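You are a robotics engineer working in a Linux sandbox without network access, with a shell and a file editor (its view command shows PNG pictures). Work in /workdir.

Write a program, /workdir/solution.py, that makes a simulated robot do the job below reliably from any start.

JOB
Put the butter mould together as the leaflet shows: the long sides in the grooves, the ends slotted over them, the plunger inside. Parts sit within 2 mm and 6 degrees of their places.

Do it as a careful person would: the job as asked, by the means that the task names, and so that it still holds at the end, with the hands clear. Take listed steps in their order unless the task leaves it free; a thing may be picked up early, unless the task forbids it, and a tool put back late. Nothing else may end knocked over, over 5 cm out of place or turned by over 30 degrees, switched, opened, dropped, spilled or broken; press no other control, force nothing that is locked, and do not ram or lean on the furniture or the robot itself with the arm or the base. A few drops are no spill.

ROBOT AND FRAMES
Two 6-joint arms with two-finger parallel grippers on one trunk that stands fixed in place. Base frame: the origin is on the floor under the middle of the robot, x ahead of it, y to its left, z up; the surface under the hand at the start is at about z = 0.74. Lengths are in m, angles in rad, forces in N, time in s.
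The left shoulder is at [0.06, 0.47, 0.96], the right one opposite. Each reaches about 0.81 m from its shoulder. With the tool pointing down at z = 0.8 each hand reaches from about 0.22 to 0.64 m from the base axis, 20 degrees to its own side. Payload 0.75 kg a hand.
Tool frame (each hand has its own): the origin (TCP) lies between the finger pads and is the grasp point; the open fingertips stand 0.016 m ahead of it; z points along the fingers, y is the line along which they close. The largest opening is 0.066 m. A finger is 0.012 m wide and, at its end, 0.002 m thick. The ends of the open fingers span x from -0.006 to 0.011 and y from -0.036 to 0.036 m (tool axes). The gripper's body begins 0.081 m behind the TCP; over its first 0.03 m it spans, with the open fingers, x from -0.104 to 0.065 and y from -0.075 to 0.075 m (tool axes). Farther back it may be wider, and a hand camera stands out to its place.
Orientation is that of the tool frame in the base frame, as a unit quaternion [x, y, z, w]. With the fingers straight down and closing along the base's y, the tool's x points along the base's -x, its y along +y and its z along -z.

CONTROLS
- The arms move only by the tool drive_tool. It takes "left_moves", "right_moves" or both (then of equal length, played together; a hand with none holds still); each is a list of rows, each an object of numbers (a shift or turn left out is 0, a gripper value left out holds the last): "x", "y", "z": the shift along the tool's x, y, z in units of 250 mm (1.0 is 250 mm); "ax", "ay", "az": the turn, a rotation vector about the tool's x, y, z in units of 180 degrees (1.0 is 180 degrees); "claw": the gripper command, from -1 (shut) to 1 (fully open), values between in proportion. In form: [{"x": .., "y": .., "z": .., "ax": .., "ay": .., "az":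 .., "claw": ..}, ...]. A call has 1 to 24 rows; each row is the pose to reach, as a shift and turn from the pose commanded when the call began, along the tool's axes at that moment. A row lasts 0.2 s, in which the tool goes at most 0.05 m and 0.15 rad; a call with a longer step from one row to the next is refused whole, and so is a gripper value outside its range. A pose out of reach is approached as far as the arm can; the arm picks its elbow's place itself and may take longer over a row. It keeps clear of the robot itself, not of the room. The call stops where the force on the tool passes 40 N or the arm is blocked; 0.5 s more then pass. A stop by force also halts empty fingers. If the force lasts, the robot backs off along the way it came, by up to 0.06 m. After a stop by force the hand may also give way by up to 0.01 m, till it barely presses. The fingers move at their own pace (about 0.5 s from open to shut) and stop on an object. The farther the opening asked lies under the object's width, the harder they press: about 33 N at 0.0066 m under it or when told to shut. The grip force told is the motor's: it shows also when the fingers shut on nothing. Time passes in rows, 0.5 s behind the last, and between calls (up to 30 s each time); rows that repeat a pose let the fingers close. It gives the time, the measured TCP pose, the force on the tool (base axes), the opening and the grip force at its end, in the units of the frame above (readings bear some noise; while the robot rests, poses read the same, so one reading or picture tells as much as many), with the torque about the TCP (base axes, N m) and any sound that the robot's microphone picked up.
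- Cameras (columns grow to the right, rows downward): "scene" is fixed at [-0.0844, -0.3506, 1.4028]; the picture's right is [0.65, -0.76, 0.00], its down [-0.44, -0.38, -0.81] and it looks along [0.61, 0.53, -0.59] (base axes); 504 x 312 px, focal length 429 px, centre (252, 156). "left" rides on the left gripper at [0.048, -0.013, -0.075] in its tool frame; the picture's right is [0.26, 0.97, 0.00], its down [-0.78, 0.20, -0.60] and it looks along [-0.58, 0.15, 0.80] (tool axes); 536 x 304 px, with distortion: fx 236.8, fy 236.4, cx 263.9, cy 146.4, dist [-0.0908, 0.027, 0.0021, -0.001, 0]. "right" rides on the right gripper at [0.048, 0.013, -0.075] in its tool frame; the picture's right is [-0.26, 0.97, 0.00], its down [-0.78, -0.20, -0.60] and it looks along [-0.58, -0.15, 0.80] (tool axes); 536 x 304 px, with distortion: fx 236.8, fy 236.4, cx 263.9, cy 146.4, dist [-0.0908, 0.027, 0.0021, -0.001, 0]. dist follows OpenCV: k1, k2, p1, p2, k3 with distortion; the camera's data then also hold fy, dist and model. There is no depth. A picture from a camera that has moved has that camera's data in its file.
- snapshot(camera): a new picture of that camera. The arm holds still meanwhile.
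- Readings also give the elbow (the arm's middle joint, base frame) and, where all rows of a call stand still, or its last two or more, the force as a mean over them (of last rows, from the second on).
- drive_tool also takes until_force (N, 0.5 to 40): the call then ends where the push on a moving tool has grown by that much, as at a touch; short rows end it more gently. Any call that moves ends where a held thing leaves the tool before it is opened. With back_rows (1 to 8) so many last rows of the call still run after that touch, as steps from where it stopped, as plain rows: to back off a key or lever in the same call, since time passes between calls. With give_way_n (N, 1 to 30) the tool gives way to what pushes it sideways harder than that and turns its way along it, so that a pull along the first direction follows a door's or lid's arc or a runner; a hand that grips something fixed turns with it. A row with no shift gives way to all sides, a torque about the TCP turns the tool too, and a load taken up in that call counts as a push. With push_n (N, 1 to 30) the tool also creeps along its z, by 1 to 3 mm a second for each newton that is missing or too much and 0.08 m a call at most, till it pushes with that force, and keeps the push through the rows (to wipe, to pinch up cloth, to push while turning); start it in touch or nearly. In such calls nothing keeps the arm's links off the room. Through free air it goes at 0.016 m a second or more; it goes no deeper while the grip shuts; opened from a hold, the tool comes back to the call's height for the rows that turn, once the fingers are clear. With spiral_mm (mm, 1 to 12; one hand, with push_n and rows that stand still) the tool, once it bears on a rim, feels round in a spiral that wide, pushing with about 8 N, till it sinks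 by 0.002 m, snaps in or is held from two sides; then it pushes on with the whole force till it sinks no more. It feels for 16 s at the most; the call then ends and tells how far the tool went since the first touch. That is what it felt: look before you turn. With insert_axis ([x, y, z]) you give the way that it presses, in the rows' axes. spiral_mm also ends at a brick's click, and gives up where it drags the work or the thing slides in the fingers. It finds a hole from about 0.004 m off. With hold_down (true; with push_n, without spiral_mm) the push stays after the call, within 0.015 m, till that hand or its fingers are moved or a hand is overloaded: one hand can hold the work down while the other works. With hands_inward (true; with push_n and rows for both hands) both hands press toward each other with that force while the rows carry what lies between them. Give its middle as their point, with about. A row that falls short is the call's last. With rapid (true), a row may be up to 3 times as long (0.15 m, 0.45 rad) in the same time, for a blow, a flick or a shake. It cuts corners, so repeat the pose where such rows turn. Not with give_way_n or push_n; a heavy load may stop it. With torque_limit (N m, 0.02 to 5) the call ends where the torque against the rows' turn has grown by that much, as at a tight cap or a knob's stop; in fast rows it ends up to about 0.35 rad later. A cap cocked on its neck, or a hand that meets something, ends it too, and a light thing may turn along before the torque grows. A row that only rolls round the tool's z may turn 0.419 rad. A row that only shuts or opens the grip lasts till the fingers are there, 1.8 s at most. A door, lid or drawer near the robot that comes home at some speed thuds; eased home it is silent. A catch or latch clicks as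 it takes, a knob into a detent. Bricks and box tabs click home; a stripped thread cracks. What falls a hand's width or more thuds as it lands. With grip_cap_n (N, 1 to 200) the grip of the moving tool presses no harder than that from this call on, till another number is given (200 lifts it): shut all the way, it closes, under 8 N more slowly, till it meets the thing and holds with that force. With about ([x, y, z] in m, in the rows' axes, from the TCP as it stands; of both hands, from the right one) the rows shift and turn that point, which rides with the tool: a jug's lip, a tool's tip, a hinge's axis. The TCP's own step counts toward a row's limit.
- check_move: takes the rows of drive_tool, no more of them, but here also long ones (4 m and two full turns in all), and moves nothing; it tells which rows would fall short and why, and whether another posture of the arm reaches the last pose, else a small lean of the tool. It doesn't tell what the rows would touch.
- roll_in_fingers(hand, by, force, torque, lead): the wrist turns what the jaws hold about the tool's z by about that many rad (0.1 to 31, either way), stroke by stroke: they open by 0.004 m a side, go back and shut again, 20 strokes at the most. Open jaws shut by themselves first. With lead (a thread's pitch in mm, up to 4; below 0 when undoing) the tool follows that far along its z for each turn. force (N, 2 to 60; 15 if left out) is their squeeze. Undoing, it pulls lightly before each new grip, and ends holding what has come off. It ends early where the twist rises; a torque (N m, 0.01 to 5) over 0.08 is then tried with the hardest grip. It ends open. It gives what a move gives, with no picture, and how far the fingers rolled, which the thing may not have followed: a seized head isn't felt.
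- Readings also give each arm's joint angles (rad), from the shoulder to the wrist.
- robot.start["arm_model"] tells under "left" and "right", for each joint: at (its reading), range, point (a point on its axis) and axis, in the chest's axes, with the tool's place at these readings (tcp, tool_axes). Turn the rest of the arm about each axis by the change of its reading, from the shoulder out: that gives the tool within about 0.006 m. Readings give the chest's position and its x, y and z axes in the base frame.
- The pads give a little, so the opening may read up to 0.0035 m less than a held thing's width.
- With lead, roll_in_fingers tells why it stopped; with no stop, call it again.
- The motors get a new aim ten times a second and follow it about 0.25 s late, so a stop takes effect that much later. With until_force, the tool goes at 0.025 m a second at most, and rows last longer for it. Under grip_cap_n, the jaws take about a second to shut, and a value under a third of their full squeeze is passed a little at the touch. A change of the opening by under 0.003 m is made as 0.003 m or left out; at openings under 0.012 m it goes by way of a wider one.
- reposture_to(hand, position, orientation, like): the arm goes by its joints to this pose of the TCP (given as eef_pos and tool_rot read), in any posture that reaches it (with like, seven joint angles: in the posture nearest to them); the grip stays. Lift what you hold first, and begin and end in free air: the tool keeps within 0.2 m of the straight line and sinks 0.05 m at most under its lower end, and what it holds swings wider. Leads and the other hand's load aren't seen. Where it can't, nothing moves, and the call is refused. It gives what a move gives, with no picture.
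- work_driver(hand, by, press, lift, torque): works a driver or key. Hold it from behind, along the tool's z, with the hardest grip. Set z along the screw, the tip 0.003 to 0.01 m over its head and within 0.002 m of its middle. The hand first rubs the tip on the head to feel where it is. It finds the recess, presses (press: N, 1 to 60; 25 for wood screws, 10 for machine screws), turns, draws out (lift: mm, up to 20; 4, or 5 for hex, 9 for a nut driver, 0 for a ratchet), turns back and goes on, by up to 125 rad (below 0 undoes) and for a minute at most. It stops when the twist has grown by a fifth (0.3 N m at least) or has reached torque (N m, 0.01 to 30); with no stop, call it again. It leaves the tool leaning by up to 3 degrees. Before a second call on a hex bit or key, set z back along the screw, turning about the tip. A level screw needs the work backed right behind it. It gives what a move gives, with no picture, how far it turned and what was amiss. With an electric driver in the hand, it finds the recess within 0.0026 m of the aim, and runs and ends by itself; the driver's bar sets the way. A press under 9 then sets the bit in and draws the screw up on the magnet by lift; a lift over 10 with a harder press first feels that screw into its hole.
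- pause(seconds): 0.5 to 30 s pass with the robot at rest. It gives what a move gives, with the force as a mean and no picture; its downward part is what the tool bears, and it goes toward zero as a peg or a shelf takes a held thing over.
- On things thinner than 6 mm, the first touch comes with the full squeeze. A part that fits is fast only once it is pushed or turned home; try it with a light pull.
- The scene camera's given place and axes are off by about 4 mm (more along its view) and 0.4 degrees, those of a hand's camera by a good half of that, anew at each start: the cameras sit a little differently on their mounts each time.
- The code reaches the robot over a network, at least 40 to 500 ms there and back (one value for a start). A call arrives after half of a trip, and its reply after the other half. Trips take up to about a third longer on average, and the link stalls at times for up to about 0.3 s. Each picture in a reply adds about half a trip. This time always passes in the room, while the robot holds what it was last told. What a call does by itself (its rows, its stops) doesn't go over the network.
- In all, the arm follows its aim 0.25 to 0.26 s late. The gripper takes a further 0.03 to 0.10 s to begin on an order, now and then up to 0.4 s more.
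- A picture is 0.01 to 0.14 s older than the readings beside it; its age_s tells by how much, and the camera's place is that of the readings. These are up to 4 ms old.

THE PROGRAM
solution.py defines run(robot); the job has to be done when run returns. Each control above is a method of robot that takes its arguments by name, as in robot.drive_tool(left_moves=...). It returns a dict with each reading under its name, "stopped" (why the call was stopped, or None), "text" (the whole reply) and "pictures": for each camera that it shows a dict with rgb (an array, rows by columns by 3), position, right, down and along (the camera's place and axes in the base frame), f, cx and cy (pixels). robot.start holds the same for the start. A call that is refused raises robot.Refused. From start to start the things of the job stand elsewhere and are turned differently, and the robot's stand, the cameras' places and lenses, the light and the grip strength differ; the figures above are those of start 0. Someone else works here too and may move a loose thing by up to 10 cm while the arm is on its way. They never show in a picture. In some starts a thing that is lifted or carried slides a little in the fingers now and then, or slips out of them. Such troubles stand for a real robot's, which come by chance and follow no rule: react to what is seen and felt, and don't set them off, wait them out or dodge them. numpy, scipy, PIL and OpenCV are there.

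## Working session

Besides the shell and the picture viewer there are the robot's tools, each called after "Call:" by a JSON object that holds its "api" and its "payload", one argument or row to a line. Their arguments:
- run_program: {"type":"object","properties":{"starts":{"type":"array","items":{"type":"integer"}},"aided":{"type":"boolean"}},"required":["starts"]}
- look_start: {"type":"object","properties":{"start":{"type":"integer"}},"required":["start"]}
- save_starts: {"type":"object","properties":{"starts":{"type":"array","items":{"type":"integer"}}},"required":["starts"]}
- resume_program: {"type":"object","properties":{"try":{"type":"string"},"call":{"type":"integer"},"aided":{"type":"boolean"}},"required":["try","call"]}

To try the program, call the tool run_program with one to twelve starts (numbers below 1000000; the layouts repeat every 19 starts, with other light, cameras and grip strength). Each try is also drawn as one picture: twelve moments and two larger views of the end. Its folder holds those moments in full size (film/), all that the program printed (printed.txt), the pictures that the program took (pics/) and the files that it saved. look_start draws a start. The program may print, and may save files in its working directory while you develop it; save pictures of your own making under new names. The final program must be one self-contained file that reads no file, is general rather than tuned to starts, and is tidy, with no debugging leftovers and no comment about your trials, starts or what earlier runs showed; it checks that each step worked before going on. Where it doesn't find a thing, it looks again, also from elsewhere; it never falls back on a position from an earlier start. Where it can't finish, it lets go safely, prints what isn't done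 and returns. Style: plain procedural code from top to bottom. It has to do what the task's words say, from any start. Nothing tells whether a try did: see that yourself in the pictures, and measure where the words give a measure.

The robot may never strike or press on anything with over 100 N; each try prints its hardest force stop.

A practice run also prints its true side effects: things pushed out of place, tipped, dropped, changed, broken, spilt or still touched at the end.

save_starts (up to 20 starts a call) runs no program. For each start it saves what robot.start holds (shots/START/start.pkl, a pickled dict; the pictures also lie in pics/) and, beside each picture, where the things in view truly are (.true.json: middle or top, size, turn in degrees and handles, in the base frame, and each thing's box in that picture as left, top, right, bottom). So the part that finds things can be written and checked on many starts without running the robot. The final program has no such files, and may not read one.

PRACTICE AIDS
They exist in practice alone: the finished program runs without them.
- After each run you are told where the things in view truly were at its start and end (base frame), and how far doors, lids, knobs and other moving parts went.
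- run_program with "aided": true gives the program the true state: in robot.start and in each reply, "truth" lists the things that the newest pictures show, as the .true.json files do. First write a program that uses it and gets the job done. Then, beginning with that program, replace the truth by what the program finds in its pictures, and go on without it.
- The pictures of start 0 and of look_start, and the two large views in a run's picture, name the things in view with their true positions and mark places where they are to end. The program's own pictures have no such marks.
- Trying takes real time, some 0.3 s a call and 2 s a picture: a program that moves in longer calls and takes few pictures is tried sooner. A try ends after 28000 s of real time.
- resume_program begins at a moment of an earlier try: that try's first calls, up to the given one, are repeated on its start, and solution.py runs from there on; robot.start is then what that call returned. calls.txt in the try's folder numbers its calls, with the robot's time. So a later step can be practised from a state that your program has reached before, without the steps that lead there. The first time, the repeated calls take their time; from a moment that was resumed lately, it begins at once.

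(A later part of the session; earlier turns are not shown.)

View /workdir/dev/ov0.png

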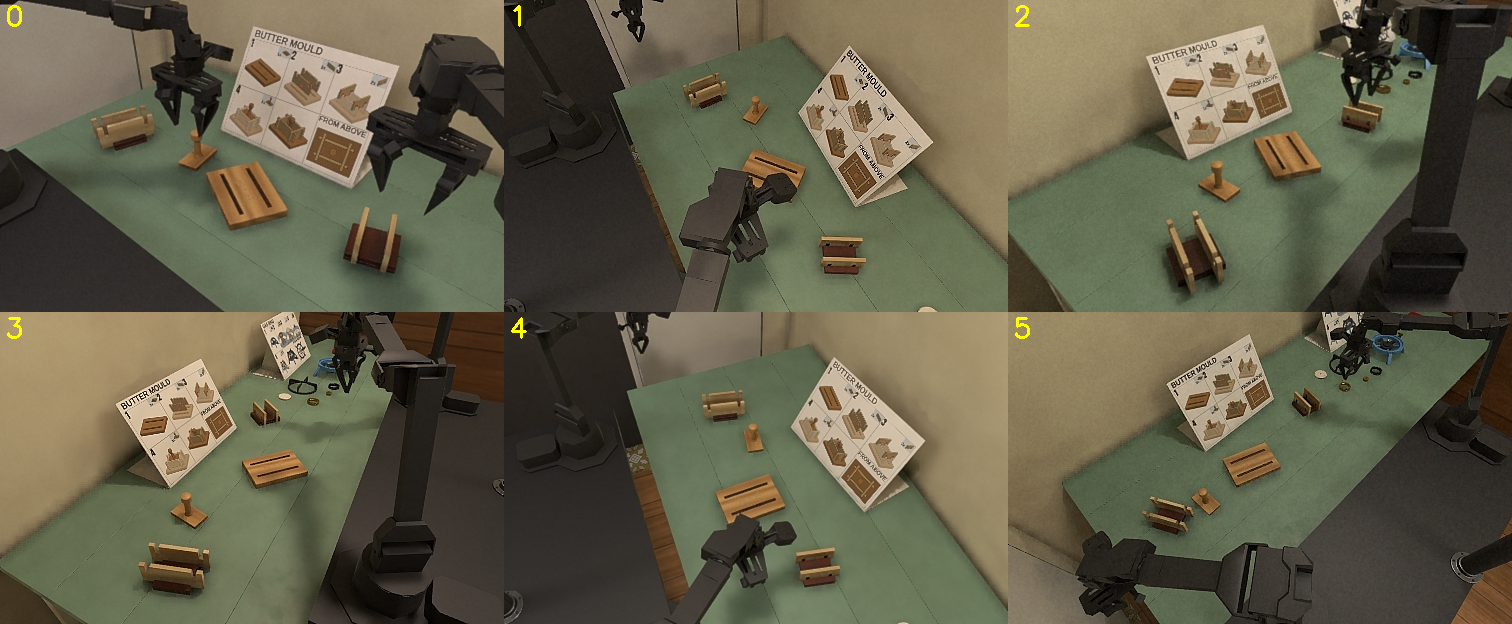

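View /workdir/dev/ov1.png

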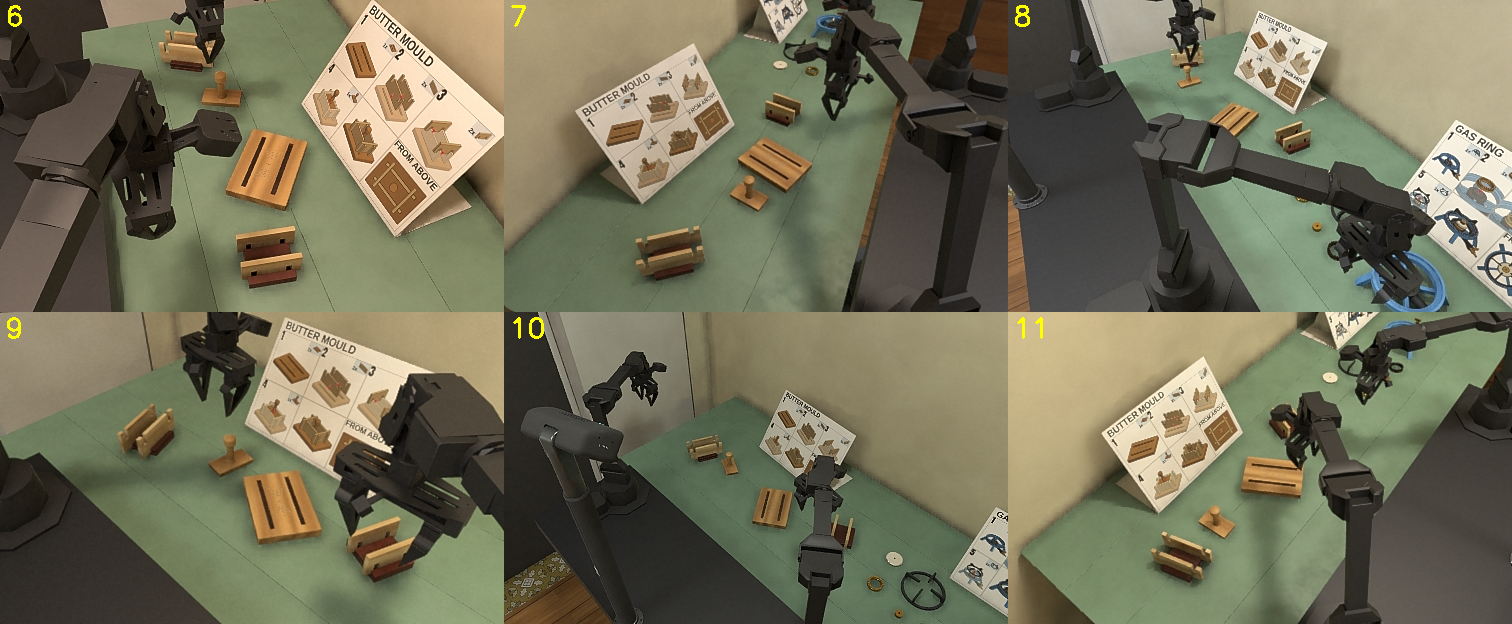

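View /workdir/dev/ov2.png

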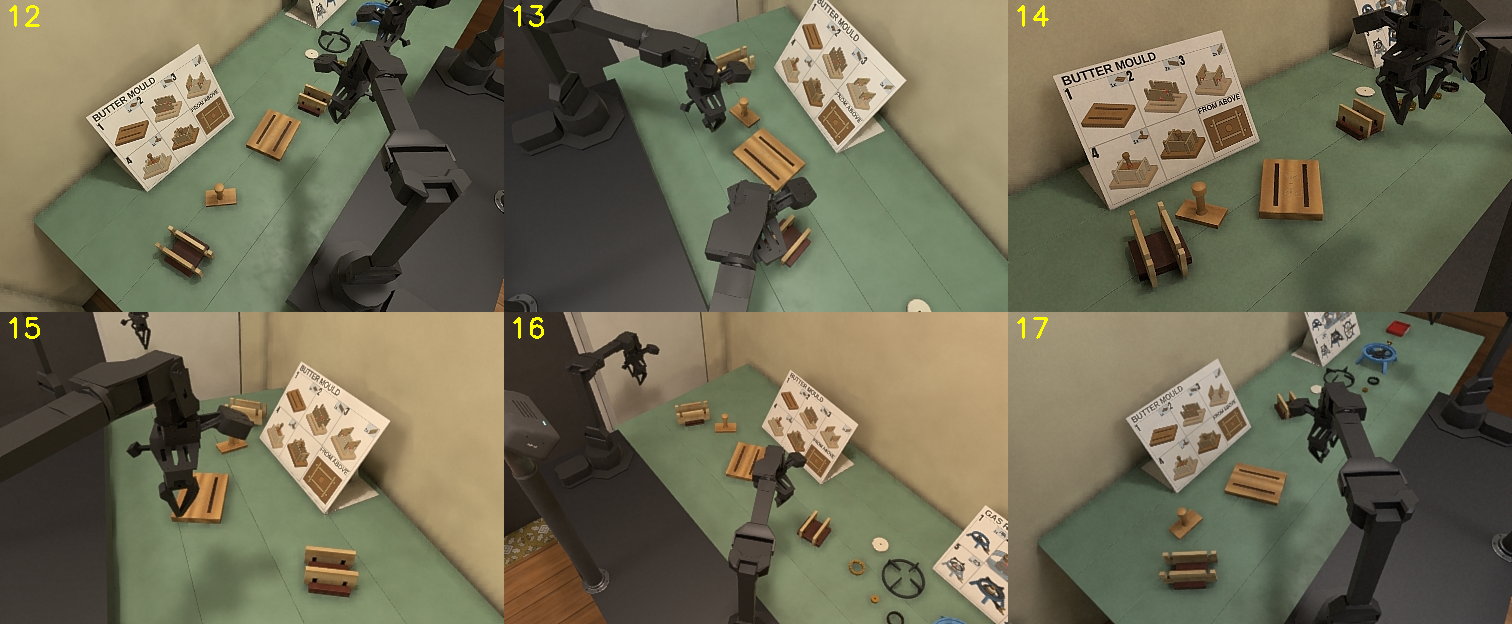

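```bash
cd /workdir; cat > dev/z.py <<'E'
import pickle,sys,numpy as np,cv2
from PIL import Image
def crop(s,cam,b,k):
    d=pickle.load(open(f'shots/{s}/start.pkl','rb'))
    im=d['pictures'][cam]['rgb'][b[1]:b[3],b[0]:b[2]]
    return cv2.resize(im,None,fx=k,fy=k,interpolation=cv2.INTER_CUBIC)
a=crop(14,'scene',(30,20,330,300),4)
Image.fromarray(a).save('dev/z1.png')
a=crop(6,'scene',(150,0,504,300),4)
Image.fromarray(a).save('dev/z2.png')
E
python3 dev/z.py
```

```text
(no output)
```

View /workdir/dev/z1.png

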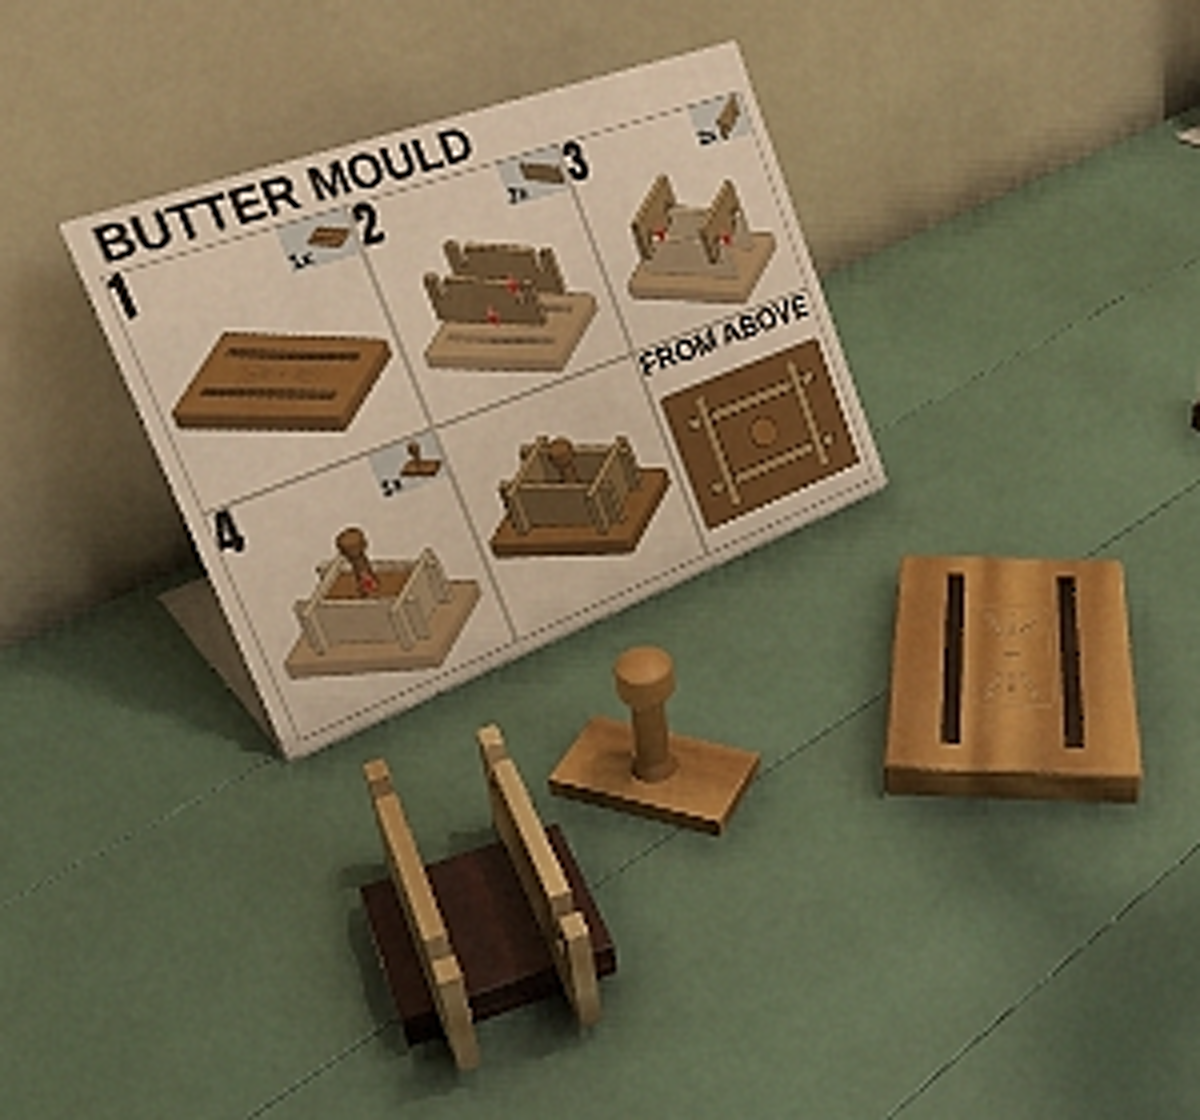

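View /workdir/dev/z2.png

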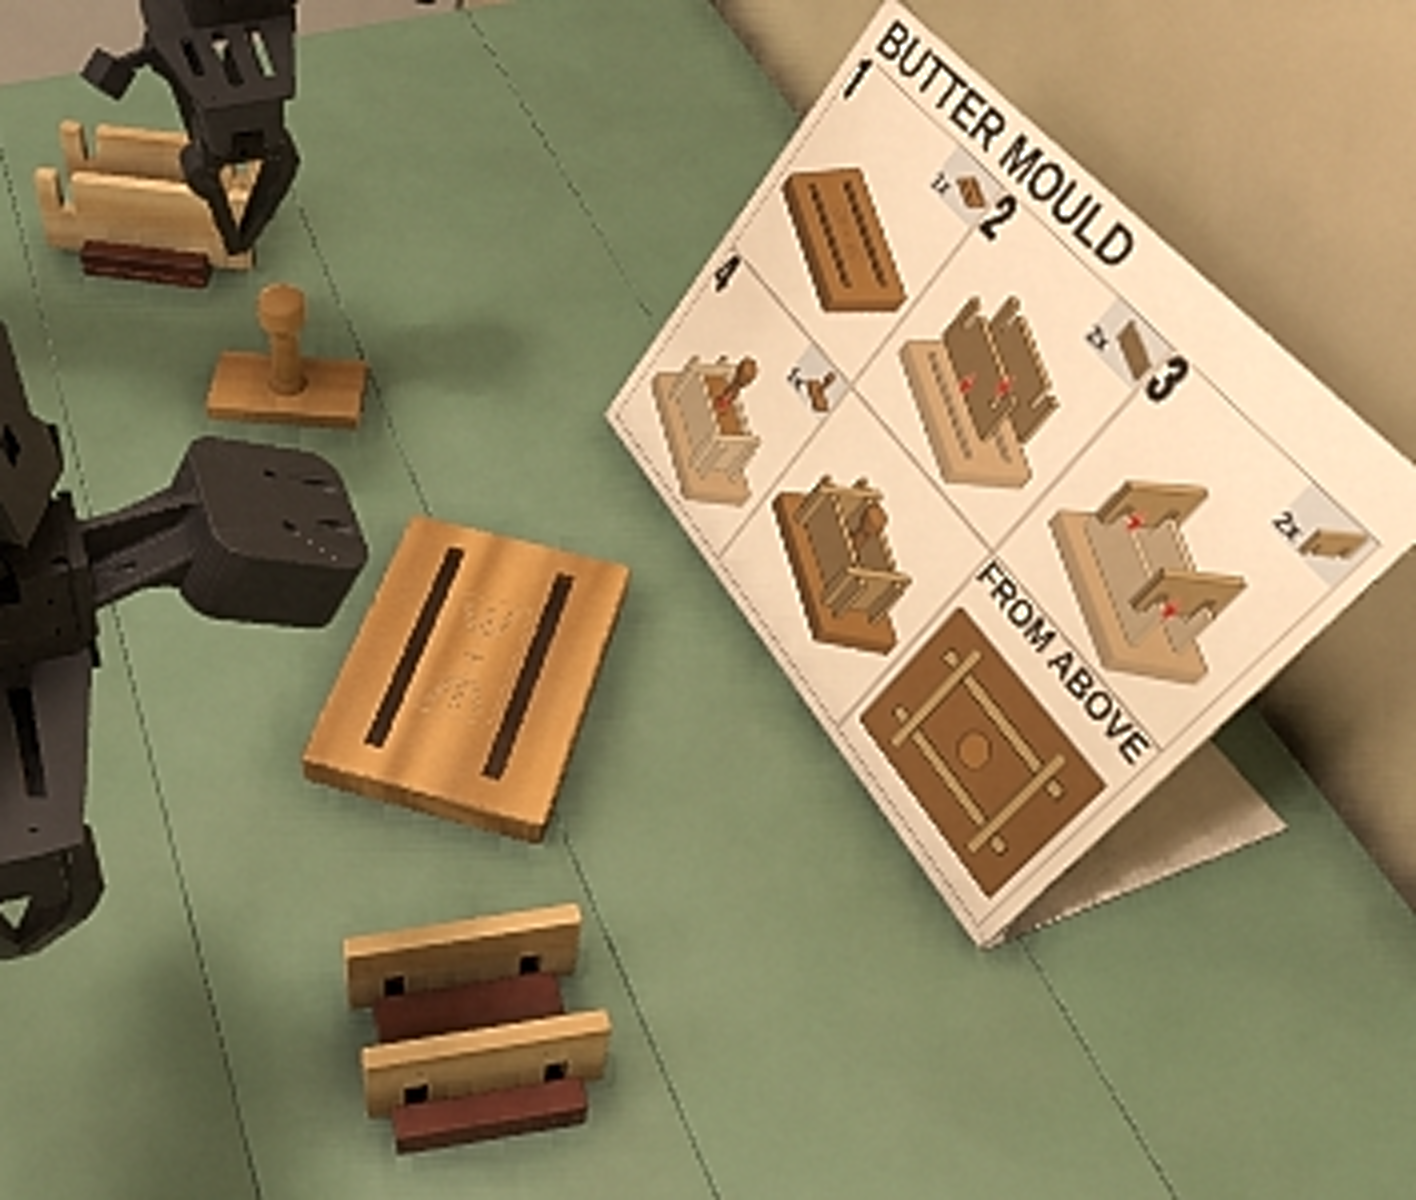

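```bash
cd /workdir; python3 - <<'E'
import pickle,json,numpy as np
for s in range(19):
    d=pickle.load(open(f'shots/{s}/start.pkl','rb'))
    t=json.load(open(f'shots/{s}/pics/000_scene.true.json'))['things']
    L=np.array([.06,.47]);R=np.array([.06,-.47])
    out=[]
    for x in t:
        c=np.array(x['centre'][:2])
        if 'mould' in x['name']:
            S=R if 'short' in x['name'] else L
            v=c-S
            rel=(x['yaw']-np.degrees(np.arctan2(v[1],v[0]))+90)%180-90
            out.append(f"{x['name'].replace('butter ','').replace('mould ','')[:5]} {np.linalg.norm(v):.3f}/{rel:4.0f}"+(f" (R {np.linalg.norm(c-R):.3f})" if 'base' in x['name'] else ''))
    print(s,' | '.join(out), d['arm_model']['left']['point'][1], d['pictures']['left']['f'],d['pictures']['left']['cx'],d['pictures']['left']['dist'][:2])
E
cat > solution.py <<'E'
import numpy as np, pickle, time, os, sys
from scipy.spatial.transform import Rotation as Rot

def pose(r,h):
    T=np.eye(4); T[:3,:3]=Rot.from_quat(r[h+'_tool_rot']).as_matrix(); T[:3,3]=r[h+'_eef_pos']; return T
def rows_to(A,B,claw=None,step=0.03,turn=0.1):
    D=np.linalg.inv(A)@B; rv=Rot.from_matrix(D[:3,:3]).as_rotvec()
    n=int(max(1,np.ceil(np.linalg.norm(D[:3,3])/step),np.ceil(np.linalg.norm(rv)/turn)))
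    out=[]
    for i in range(1,n+1):
        p=D[:3,3]*i/n/0.25; a=rv*i/n/np.pi
        r=dict(x=p[0],y=p[1],z=p[2],ax=a[0],ay=a[1],az=a[2])
        if claw is not None: r['claw']=claw
        out.append({k:float(v) for k,v in r.items()})
    return out
def down(p,yaw,tilt=0):
    T=np.eye(4); T[:3,:3]=(Rot.from_euler('z',yaw,degrees=True)*Rot.from_euler('y',180+tilt,degrees=True)).as_matrix(); T[:3,3]=p; return T
def run(robot):
    print(os.getcwd(), os.listdir('.'), sys.version, os.cpu_count())
    print(robot.start['truth'] if 'truth' in robot.start else None)
    cmd=pose(robot.start,'left'); log=[]
    targets=[down([0.42,0.2,0.90],-35,10),down([0.45,0.17,0.85],-35,10),down([0.45,0.16,0.82],-29,0),down([0.47,0.17,0.82],61,0),down([0.45,0.33,0.88],10,0),down([0.42,0.56,0.86],-18,0),down([0.43,0.50,0.86],72,0),down([0.42,0.46,0.85],72,-20)]
    for i,T in enumerate(targets):
        if i==4:
            U=cmd.copy(); U[2,3]=0.92; robot.drive_tool(left_moves=rows_to(cmd,U)); cmd=U
        t=time.time()
        r=robot.drive_tool(left_moves=rows_to(cmd,T)); cmd=T
        if i==0: print(r['text'], list(r.keys()), list(r['pictures'].keys()))
        M=pose(r,'left')
        print(i,'dt',round(time.time()-t,2),r['clock'],'err mm',np.round((M[:3,3]-T[:3,3])*1000,1),np.round(np.degrees(Rot.from_matrix(M[:3,:3]@T[:3,:3].T).as_rotvec()),2),r['left_wrist_force'],r['stopped'])
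        t=time.time()
        s=robot.snapshot(camera='left')
        if i==0: print(s['text'], list(s.keys()))
        print('   snap',round(time.time()-t,2),np.round((pose(s,'left')[:3,3]-T[:3,3])*1000,1))
        log.append(s)
    print(robot.check_move(left_moves=[dict(x=-1.5)])['text'])
    pickle.dump(log,open('log.pkl','wb'))
E
```

```text
0 base 0.521/ -82 (R 0.748) | long  0.416/ -36 | short 0.568/ -20 | long  0.386/ -30 | short 0.552/ -14 | plung 0.466/  27 [0.06, 0.47, 0.0] 236.8 263.9 [-0.0908  0.027 ]
1 base 0.622/ -15 (R 0.746) | long  0.459/  -9 | short 0.602/ -56 | long  0.453/  -2 | short 0.557/ -53 | plung 0.588/  43 [0.06, 0.47, 0.0] 236.8 263.9 [-0.0908  0.027 ]
2 base 0.562/   3 (R 0.773) | long  0.410/ -40 | short 0.512/ -32 | long  0.377/ -33 | short 0.484/ -26 | plung 0.518/  12 [0.06, 0.47, 0.0] 236.8 263.9 [-0.0908  0.027 ]
3 base 0.535/  90 (R 0.707) | long  0.461/  -1 | short 0.665/ -66 | long  0.464/   6 | short 0.615/ -63 | plung 0.537/  -4 [0.06, 0.47, 0.0] 236.8 263.9 [-0.0908  0.027 ]
4 base 0.567/  39 (R 0.740) | long  0.515/ -23 | short 0.639/ -44 | long  0.496/ -17 | short 0.602/ -40 | plung 0.561/ -89 [0.06, 0.47, 0.0] 236.8 263.9 [-0.0908  0.027 ]
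5 base 0.570/ -75 (R 0.786) | long  0.502/  21 | short 0.597/ -38 | long  0.524/  27 | short 0.565/ -33 | plung 0.482/  13 [0.06, 0.47, 0.0] 236.8 263.9 [-0.0908  0.027 ]
6 base 0.538/  85 (R 0.815) | long  0.439/ -54 | short 0.627/ -57 | long  0.394/ -50 | short 0.582/ -55 | plung 0.423/ -22 [0.06, 0.47, 0.0] 236.8 263.9 [-0.0908  0.027 ]
7 base 0.580/  26 (R 0.702) | long  0.526/  36 | short 0.605/ -41 | long  0.560/  41 | short 0.569/ -37 | plung 0.511/  19 [0.06, 0.47, 0.0] 236.8 263.9 [-0.0908  0.027 ]
8 base 0.550/  67 (R 0.727) | long  0.532/ -43 | short 0.684/ -37 | long  0.495/ -38 | short 0.651/ -33 | plung 0.398/  -4 [0.06, 0.47, 0.0] 236.8 263.9 [-0.0908  0.027 ]
9 base 0.532/ -90 (R 0.758) | long  0.385/   2 | short 0.636/ -65 | long  0.390/  10 | short 0.586/ -63 | plung 0.476/   4 [0.06, 0.47, 0.0] 236.8 263.9 [-0.0908  0.027 ]
10 base 0.596/  77 (R 0.689) | long  0.474/ -33 | short 0.579/  -2 | long  0.446/ -27 | short 0.581/   4 | plung 0.485/  73 [0.06, 0.47, 0.0] 236.8 263.9 [-0.0908  0.027 ]
11 base 0.576/  67 (R 0.750) | long  0.479/   6 | short 0.697/ -59 | long  0.489/  13 | short 0.650/ -56 | plung 0.500/  15 [0.06, 0.47, 0.0] 236.8 263.9 [-0.0908  0.027 ]
12 base 0.558/ -47 (R 0.775) | long  0.469/ -22 | short 0.601/ -39 | long  0.452/ -16 | short 0.567/ -35 | plung 0.455/  42 [0.06, 0.47, 0.0] 236.8 263.9 [-0.0908  0.027 ]
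13 base 0.561/ -35 (R 0.755) | long  0.518/  -7 | short 0.523/ -26 | long  0.514/  -1 | short 0.501/ -21 | plung 0.482/ -56 [0.06, 0.47, 0.0] 236.8 263.9 [-0.0908  0.027 ]
14 base 0.573/ -16 (R 0.795) | long  0.547/ -24 | short 0.616/ -41 | long  0.527/ -18 | short 0.581/ -37 | plung 0.578/  37 [0.06, 0.47, 0.0] 236.8 263.9 [-0.0908  0.027 ]
15 base 0.538/ -65 (R 0.653) | long  0.646/ -39 | short 0.632/ -47 | long  0.612/ -35 | short 0.593/ -43 | plung 0.548/  26 [0.06, 0.47, 0.0] 236.8 263.9 [-0.0908  0.027 ]
16 base 0.576/  68 (R 0.798) | long  0.483/ -37 | short 0.514/ -10 | long  0.451/ -32 | short 0.507/  -4 | plung 0.545/ -29 [0.06, 0.47, 0.0] 236.8 263.9 [-0.0908  0.027 ]
17 base 0.545/  52 (R 0.806) | long  0.416/  25 | short 0.676/ -58 | long  0.443/  32 | short 0.630/ -56 | plung 0.548/  89 [0.06, 0.47, 0.0] 236.8 263.9 [-0.0908  0.027 ]
18 base 0.611/ -20 (R 0.765) | long  0.516/ -42 | short 0.589/ -60 | long  0.480/ -37 | short 0.542/ -57 | plung 0.493/ -24 [0.06, 0.47, 0.0] 236.8 263.9 [-0.0908  0.027 ]
```

Call:
{"api": "run_program", "payload": {
  "starts": [0],
  "aided": true
}}

```text
start 0: the program crashed; ended at 2 s after 2 calls; force stops 0; side effects: none; picture: runs/003_start0/film.png
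truly, at the start (base frame, m): butter mould base middle [0.474, 0.153, 0.751], turned -119.0 degrees; long mould side middle [0.455, 0.6, 0.778], turned -18.0 degrees; short mould end middle [0.51, -0.124, 0.774], turned 18.0 degrees; long mould side middle [0.438, 0.547, 0.778], turned -18.0 degrees; short mould end middle [0.528, -0.177, 0.774], turned 18.0 degrees; butter mould plunger middle [0.509, 0.345, 0.783], turned 11.0 degrees; draining block middle [0.519, -0.151, 0.75], turned -72.0 degrees; leaflet middle [0.748, 0.189, 0.873], turned -88.0 degrees; enamel burner cap middle [0.64, -0.42, 0.744], turned -90.0 degrees; knurled brass nut middle [0.46, -0.55, 0.746], turned -90.0 degrees; draining block middle [0.446, 0.573, 0.75], turned -108.0 degrees
truly, at the end (base frame, m): butter mould base middle [0.474, 0.153, 0.751], turned -119.0 degrees; long mould side middle [0.455, 0.6, 0.778], turned -18.0 degrees; short mould end middle [0.51, -0.124, 0.774], turned 18.0 degrees; long mould side middle [0.438, 0.547, 0.778], turned -18.0 degrees; short mould end middle [0.528, -0.177, 0.774], turned 18.0 degrees; butter mould plunger middle [0.509, 0.345, 0.783], turned 11.0 degrees; draining block middle [0.519, -0.151, 0.75], turned -72.0 degrees; leaflet middle [0.748, 0.189, 0.873], turned -88.0 degrees; draining block middle [0.446, 0.573, 0.75], turned -108.0 degrees; enamel burner cap middle [0.64, -0.42, 0.744], turned -90.0 degrees; knurled brass nut middle [0.46, -0.55, 0.746], turned -90.0 degrees
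'tilt': 0, 'foot_top_z': [0.74, 1.005]}, {'name': 'enamel burner cap', 'centre': [0.64, -0.42, 0.744], 'size': [0.06, 0.06, 0.009], 'yaw': -90.0, 'tilt': 0, 'foot_top_z': [0.74, 0.749]}, {'name': 'knurled brass nut', 'centre': [0.46, -0.55, 0.746], 'size': [0.026, 0.026, 0.013], 'yaw': -90.0, 'tilt': 0, 'foot_top_z': [0.74, 0.753]}, {'name': 'draining block', 'centre': [0.446, 0.573, 0.75], 'size': [0.1, 0.09, 0.02], 'yaw': -108.0, 'tilt': 0, 'foot_top_z': [0.74, 0.76]}]
clock: 2.0
left_eef_pos: [0.417, 0.1987, 0.901]
left_tool_rot: [0.299, 0.95, 0.025, -0.083]
left_wrist_force: [-4.0, 3.7, 0.0]
left_moment: [0.02, 0.0, 0.06]
left_grip_width: 0.066
left_finger_force: 0.1
left_joint angles: [0.646, 0.51, 0.0, 1.384, 0.009, 1.422, 0.035]
left_elbow: [0.2179, 0.3509, 1.1929]
right_eef_pos: [0.3945, -0.2154, 1.0141]
right_tool_rot: [-0.002, 1.0, -0.006, -0.007]
right_wrist_force: [0.6, 1.1, -0.1]
right_moment: [-0.02, 0.0, 0.01]
right_grip_width: 0.066
right_finger_force: 0.1
right_joint angles: [0.651, 0.227, 0.0, 1.428, 0.0, 1.506, 0.646]
right_elbow: [0.1598, -0.3939, 1.239]
left joints allow a turn about the tool's z of: [2.967, -2.967]
chest position: [0.0001, -0.0001, 0.96]
chest axes: [[1.0, 0.0, 0.0], [0.0, 1.0, 0.0], [0.0, 0.0, 1.0]] ['stopped', 'text', 'clock', 'left_eef_pos', 'left_tool_rot', 'left_wrist_force', 'left_moment', 'left_grip_width', 'left_finger_force', 'left_joint angles', 'left_elbow', 'right_eef_pos', 'right_tool_rot', 'right_wrist_force', 'right_moment', 'right_grip_width', 'right_finger_force', 'right_joint angles', 'right_elbow', "left joints allow a turn about the tool's z of", 'chest position', 'chest axes', 'truth', 'pictures'] []
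0 dt 1.22 2.0 err mm [-3.  -1.3  1. ] [-0.13  0.03  0.07] [-4.0, 3.7, 0.0] None
taken ['stopped', 'text', 'taken', 'truth', 'pictures']
Traceback (most recent call last):
  File "solution.py", line 34, in run
    print('   snap',round(time.time()-t,2),np.round((pose(s,'left')[:3,3]-T[:3,3])*1000,1))
                                                     ~~~~^^^^^^^^^^
  File "solution.py", line 5, in pose
    T=np.eye(4); T[:3,:3]=Rot.from_quat(r[h+'_tool_rot']).as_matrix(); T[:3,3]=r[h+'_eef_pos']; return T
                                        ~^^^^^^^^^^^^^^^
KeyError: 'left_tool_rot'
```

```bash
cd /workdir; python3 - <<'E'
s=open('solution.py').read()
s=s.replace("""        print('   snap',round(time.time()-t,2),np.round((pose(s,'left')[:3,3]-T[:3,3])*1000,1))
        log.append(s)""","""        print('   snap',round(time.time()-t,2),s['taken'])
        log.append((r,s))""").replace("    print(robot.start['truth'] if 'truth' in robot.start else None)\n","").replace("        if i==0: print(r['text'], list(r.keys()), list(r['pictures'].keys()))\n","")
open('solution.py','w').write(s)
E
```

```text
(no output)
```

Call:
{"api": "run_program", "payload": {
  "starts": [0],
  "aided": true
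}}

```text
start 0: the program ran to its end; ended at 23 s after 18 calls; force stops 0; side effects: none; picture: runs/004_start0/film.png
truly, at the start (base frame, m): butter mould base middle [0.474, 0.153, 0.751], turned -119.0 degrees; long mould side middle [0.455, 0.6, 0.778], turned -18.0 degrees; short mould end middle [0.51, -0.124, 0.774], turned 18.0 degrees; long mould side middle [0.438, 0.547, 0.778], turned -18.0 degrees; short mould end middle [0.528, -0.177, 0.774], turned 18.0 degrees; butter mould plunger middle [0.509, 0.345, 0.783], turned 11.0 degrees; draining block middle [0.519, -0.151, 0.75], turned -72.0 degrees; leaflet middle [0.748, 0.189, 0.873], turned -88.0 degrees; enamel burner cap middle [0.64, -0.42, 0.744], turned -90.0 degrees; knurled brass nut middle [0.46, -0.55, 0.746], turned -90.0 degrees; draining block middle [0.446, 0.573, 0.75], turned -108.0 degrees
truly, at the end (base frame, m): butter mould base middle [0.474, 0.153, 0.751], turned -119.0 degrees; long mould side middle [0.455, 0.6, 0.778], turned -18.0 degrees; short mould end middle [0.51, -0.124, 0.774], turned 18.0 degrees; long mould side middle [0.438, 0.547, 0.778], turned -18.0 degrees; short mould end middle [0.528, -0.177, 0.774], turned 18.0 degrees; butter mould plunger middle [0.509, 0.345, 0.783], turned 11.0 degrees; draining block middle [0.446, 0.573, 0.75], turned -108.0 degrees; draining block middle [0.519, -0.151, 0.75], turned -72.0 degrees; enamel burner cap middle [0.64, -0.42, 0.744], turned -90.0 degrees; leaflet middle [0.748, 0.189, 0.873], turned -88.0 degrees; knurled brass nut middle [0.46, -0.55, 0.746], turned -90.0 degrees
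/workdir/runs/004_start0 ['.link', 'solution.py', 'printed.txt', 'pics'] 3.13.15 (main, Aug  5 2026, 12:25:43) [GCC 15.3.0] 2
0 dt 1.24 2.0 err mm [-3.1 -0.9  1.2] [-0.12  0.01  0.21] [-4.0, 3.7, 0.0] None
taken ['stopped', 'text', 'taken', 'truth', 'pictures']
   snap 0.52 
1 dt 0.8 3.6 err mm [-0.1  2.   1.2] [ 0.11  0.07 -0.06] [-4.4, 3.8, -0.2] None
   snap 0.47 
2 dt 0.82 5.2 err mm [ 0.9  0.7 -8. ] [ 0.73  1.   -0.32] [4.3, -3.8, -2.0] None
   snap 0.51 
3 dt 2.26 9.5 err mm [-1.8 -1.8  1.7] [-0.    0.   -0.59] [-4.0, 3.2, 0.9] None
   snap 0.44 
4 dt 1.52 13.9 err mm [ 0.2 -2.8 -3.7] [-0.18  0.79  0.33] [4.6, -2.4, -1.3] None
   snap 0.45 
5 dt 1.32 16.5 err mm [-0.3 -5.4 -0.7] [-0.92  0.03  0.51] [-1.5, -1.0, 1.1] None
   snap 0.58 
6 dt 2.07 20.7 err mm [-1.8 -1.9 -1.4] [-0.87  0.22 -0.23] [-2.4, -0.6, -1.3] None
   snap 0.59 
7 dt 0.96 22.5 err mm [ 1.7 -2.4 -0.2] [-1.01 -0.24  0.09] [1.9, -0.3, -0.2] None
   snap 0.57 
every row is in reach
```

```bash
cd /workdir; ls runs/004_start0 runs/004_start0/pics | head -50; cat runs/004_start0/calls.txt | head -5; python3 - <<'E'
import pickle,numpy as np,cv2
from PIL import Image
L=pickle.load(open('runs/004_start0/log.pkl','rb'))
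ims=[cv2.resize(s['pictures']['left']['rgb'],None,fx=1.5,fy=1.5,interpolation=cv2.INTER_CUBIC) for r,s in L]
Image.fromarray(np.vstack([np.hstack(ims[i:i+2]) for i in range(0,8,2)])).save('dev/z1.png')
print(L[0][1]['text']); print(L[0][1]['truth'][:2])
E
```

```text
runs/004_start0:
calls.txt
film
film.png
log.pkl
pics
printed.txt
solution.py

runs/004_start0/pics:
000_left.json
000_left.png
000_right.json
000_right.png
000_scene.json
000_scene.png
002_left.json
002_left.png
004_left.json
004_left.png
007_left.json
007_left.png
009_left.json
009_left.png
013_left.json
013_left.png
016_left.json
016_left.png
018_left.json
018_left.png
021_left.json
021_left.png
1 2.0 s drive_tool
2 2.2 s snapshot
3 3.6 s drive_tool
4 3.8 s snapshot
5 5.2 s drive_tool
taken
[{'name': 'butter mould base', 'centre': [0.474, 0.153, 0.751], 'size': [0.19, 0.135, 0.022], 'yaw': -119.0, 'tilt': 0, 'foot_top_z': [0.74, 0.762]}, {'name': 'long mould side', 'centre': [0.455, 0.6, 0.778], 'size': [0.15, 0.01, 0.06], 'yaw': -18.0, 'tilt': 0, 'foot_top_z': [0.748, 0.808]}]
```

View /workdir/dev/z1.png

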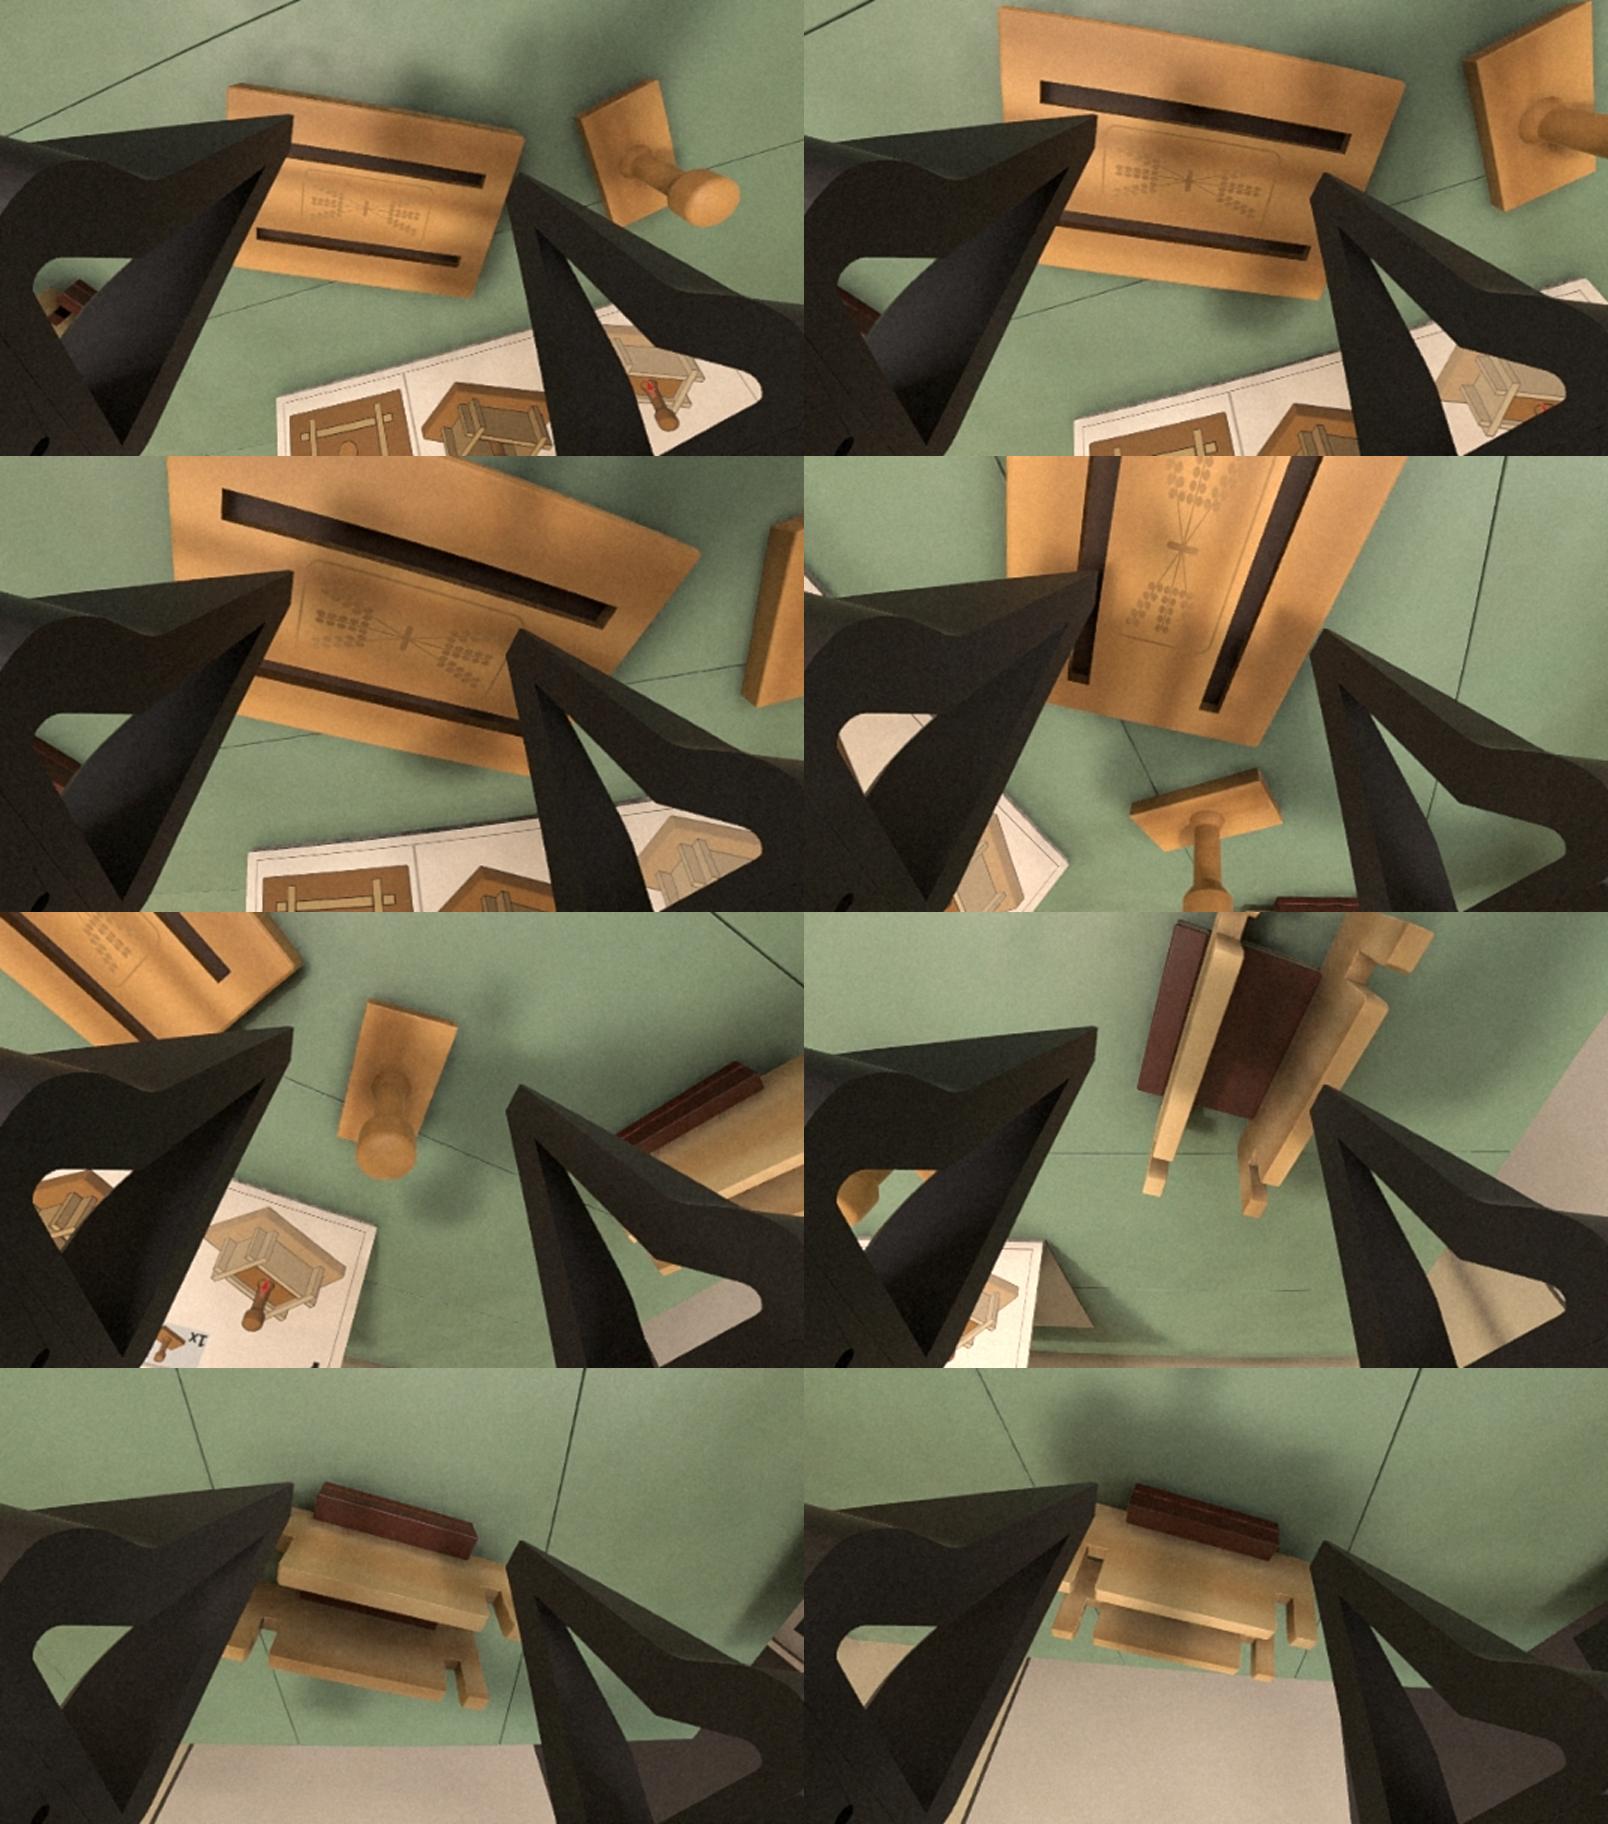

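```bash
cd /workdir; cat > dev/probe_lib.py <<'E'
import numpy as np, pickle, time, os, sys
from scipy.spatial.transform import Rotation as Rot
def pose(r,h):
    T=np.eye(4); T[:3,:3]=Rot.from_quat(r[h+'_tool_rot']).as_matrix(); T[:3,3]=r[h+'_eef_pos']; return T
def rows_to(A,B,claw=None,step=0.03,turn=0.1):
    D=np.linalg.inv(A)@B; rv=Rot.from_matrix(D[:3,:3]).as_rotvec()
    n=int(min(24,max(1,np.ceil(np.linalg.norm(D[:3,3])/step),np.ceil(np.linalg.norm(rv)/turn))))
    out=[]
    for i in range(1,n+1):
        p=D[:3,3]*i/n/0.25; a=rv*i/n/np.pi
        r=dict(x=p[0],y=p[1],z=p[2],ax=a[0],ay=a[1],az=a[2])
        if claw is not None: r['claw']=claw
        out.append({k:float(v) for k,v in r.items()})
    return out
def down(p,yaw,tilt=0,roll=0):
    T=np.eye(4); T[:3,:3]=(Rot.from_euler('z',yaw,degrees=True)*Rot.from_euler('x',roll,degrees=True)*Rot.from_euler('y',180+tilt,degrees=True)).as_matrix(); T[:3,3]=p; return T
CMD={};LOG=[];LAST={}
def go(robot,h,T,claw=None,snap=True,tag='',**k):
    if h not in CMD: CMD[h]=pose(robot.start,h)
    r=robot.drive_tool(**{h+'_moves':rows_to(CMD[h],T,claw)},**k); CMD[h]=T
    s=robot.snapshot(camera=h) if snap else None
    M=pose(r,h)
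    print(tag,r['clock'],'err',np.round((M[:3,3]-T[:3,3])*1000,1),np.round(np.degrees(Rot.from_matrix(M[:3,:3]@T[:3,:3].T).as_rotvec()),2),r[h+'_wrist_force'],r[h+'_grip_width'],r['stopped'] or '')
    LOG.append(dict(h=h,cmd=T,r=r,s=s,tag=tag)); return r
def things(robot,name): return [t for t in robot.start['truth'] if name in t['name']]
def orbit(c,az,el,d,h):
    "tool pose whose camera looks at c, from azimuth az (heading), elevation el"
    T=down([0,0,0],az,-(54-el))
    cam=np.array([0.048,-0.013 if h=='left' else 0.013,-0.075]); al=np.array([-0.42,0.15 if h=='left' else -0.15,0.9]); al/=np.linalg.norm(al)
    T[:3,3]=np.array(c)-T[:3,:3]@(cam+al*d); return T
def save(robot): pickle.dump((robot.start,LOG),open('log.pkl','wb'))
E
cat dev/probe_lib.py > solution.py; cat >> solution.py <<'E'
def run(robot):
    b=things(robot,'base')[0]; c=np.array(b['centre'])
    for az,el,d in [(-35,54,.27),(-35,40,.22),(0,54,.22),(50,54,.22),(100,54,.22),(-35,70,.2),(-80,54,.22),(-130,54,.22),(-80,35,.22),(-35,25,.2)]:
        go(robot,'left',orbit(c,az,el,d,'left'),tag='base')
    p=things(robot,'plunger')[0]; c=np.array(p['centre'])
    go(robot,'left',down([.4,.3,.95],0),snap=False)
    for az,el,d in [(-10,54,.2),(-40,35,.17),(0,22,.17),(60,45,.18),(100,54,.2)]:
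        go(robot,'left',orbit(c,az,el,d,'left'),tag='plunger')
    l=sorted(things(robot,'long'),key=lambda t:t['centre'][1]); c=(np.array(l[0]['centre'])+l[1]['centre'])/2
    for az,el,d in [(72,54,.22),(72,35,.2),(45,40,.2),(10,50,.22),(-50,45,.2),(-100,45,.2)]:
        go(robot,'left',orbit(c,az,el,d,'left'),tag='long')
    l=l[0]; c=np.array(l['centre']); u=np.array([np.cos(np.radians(l['yaw'])),np.sin(np.radians(l['yaw'])),0])
    go(robot,'left',down(c-0.02*u+[0,0,.1],l['yaw']),claw=0.4,tag='long')
    go(robot,'left',down(c-0.02*u+[0,0,.06],l['yaw']),tag='long')
    go(robot,'left',down(c-0.02*u+[0,0,.022],l['yaw']),tag='long')
    go(robot,'left',CMD['left'],claw=-1,tag='grip')
    go(robot,'left',down(c-0.02*u+[0,0,.12],l['yaw']),tag='held')
    go(robot,'left',down([.42,.15,.86],b['yaw']+180),tag='held')
    go(robot,'left',down([.36,.1,.92],-60),tag='held')
    s=sorted(things(robot,'short'),key=lambda t:t['centre'][1]); c=(np.array(s[0]['centre'])+s[1]['centre'])/2
    for az,el,d in [(18,54,.22),(60,45,.18),(108,35,.18),(108,54,.18),(-30,45,.18),(-70,45,.18)]:
        go(robot,'right',orbit(c,az,el,d,'right'),tag='short')
    go(robot,'right',down([.4,-.15,.95],40),snap=False)
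    for az,el,d in [(40,10,.17),(70,10,.17)]:
        go(robot,'right',orbit([.36,.1,.9],az,el,d+.03,'right'),tag='observe')
    save(robot)
E
```

```text
(no output)
```

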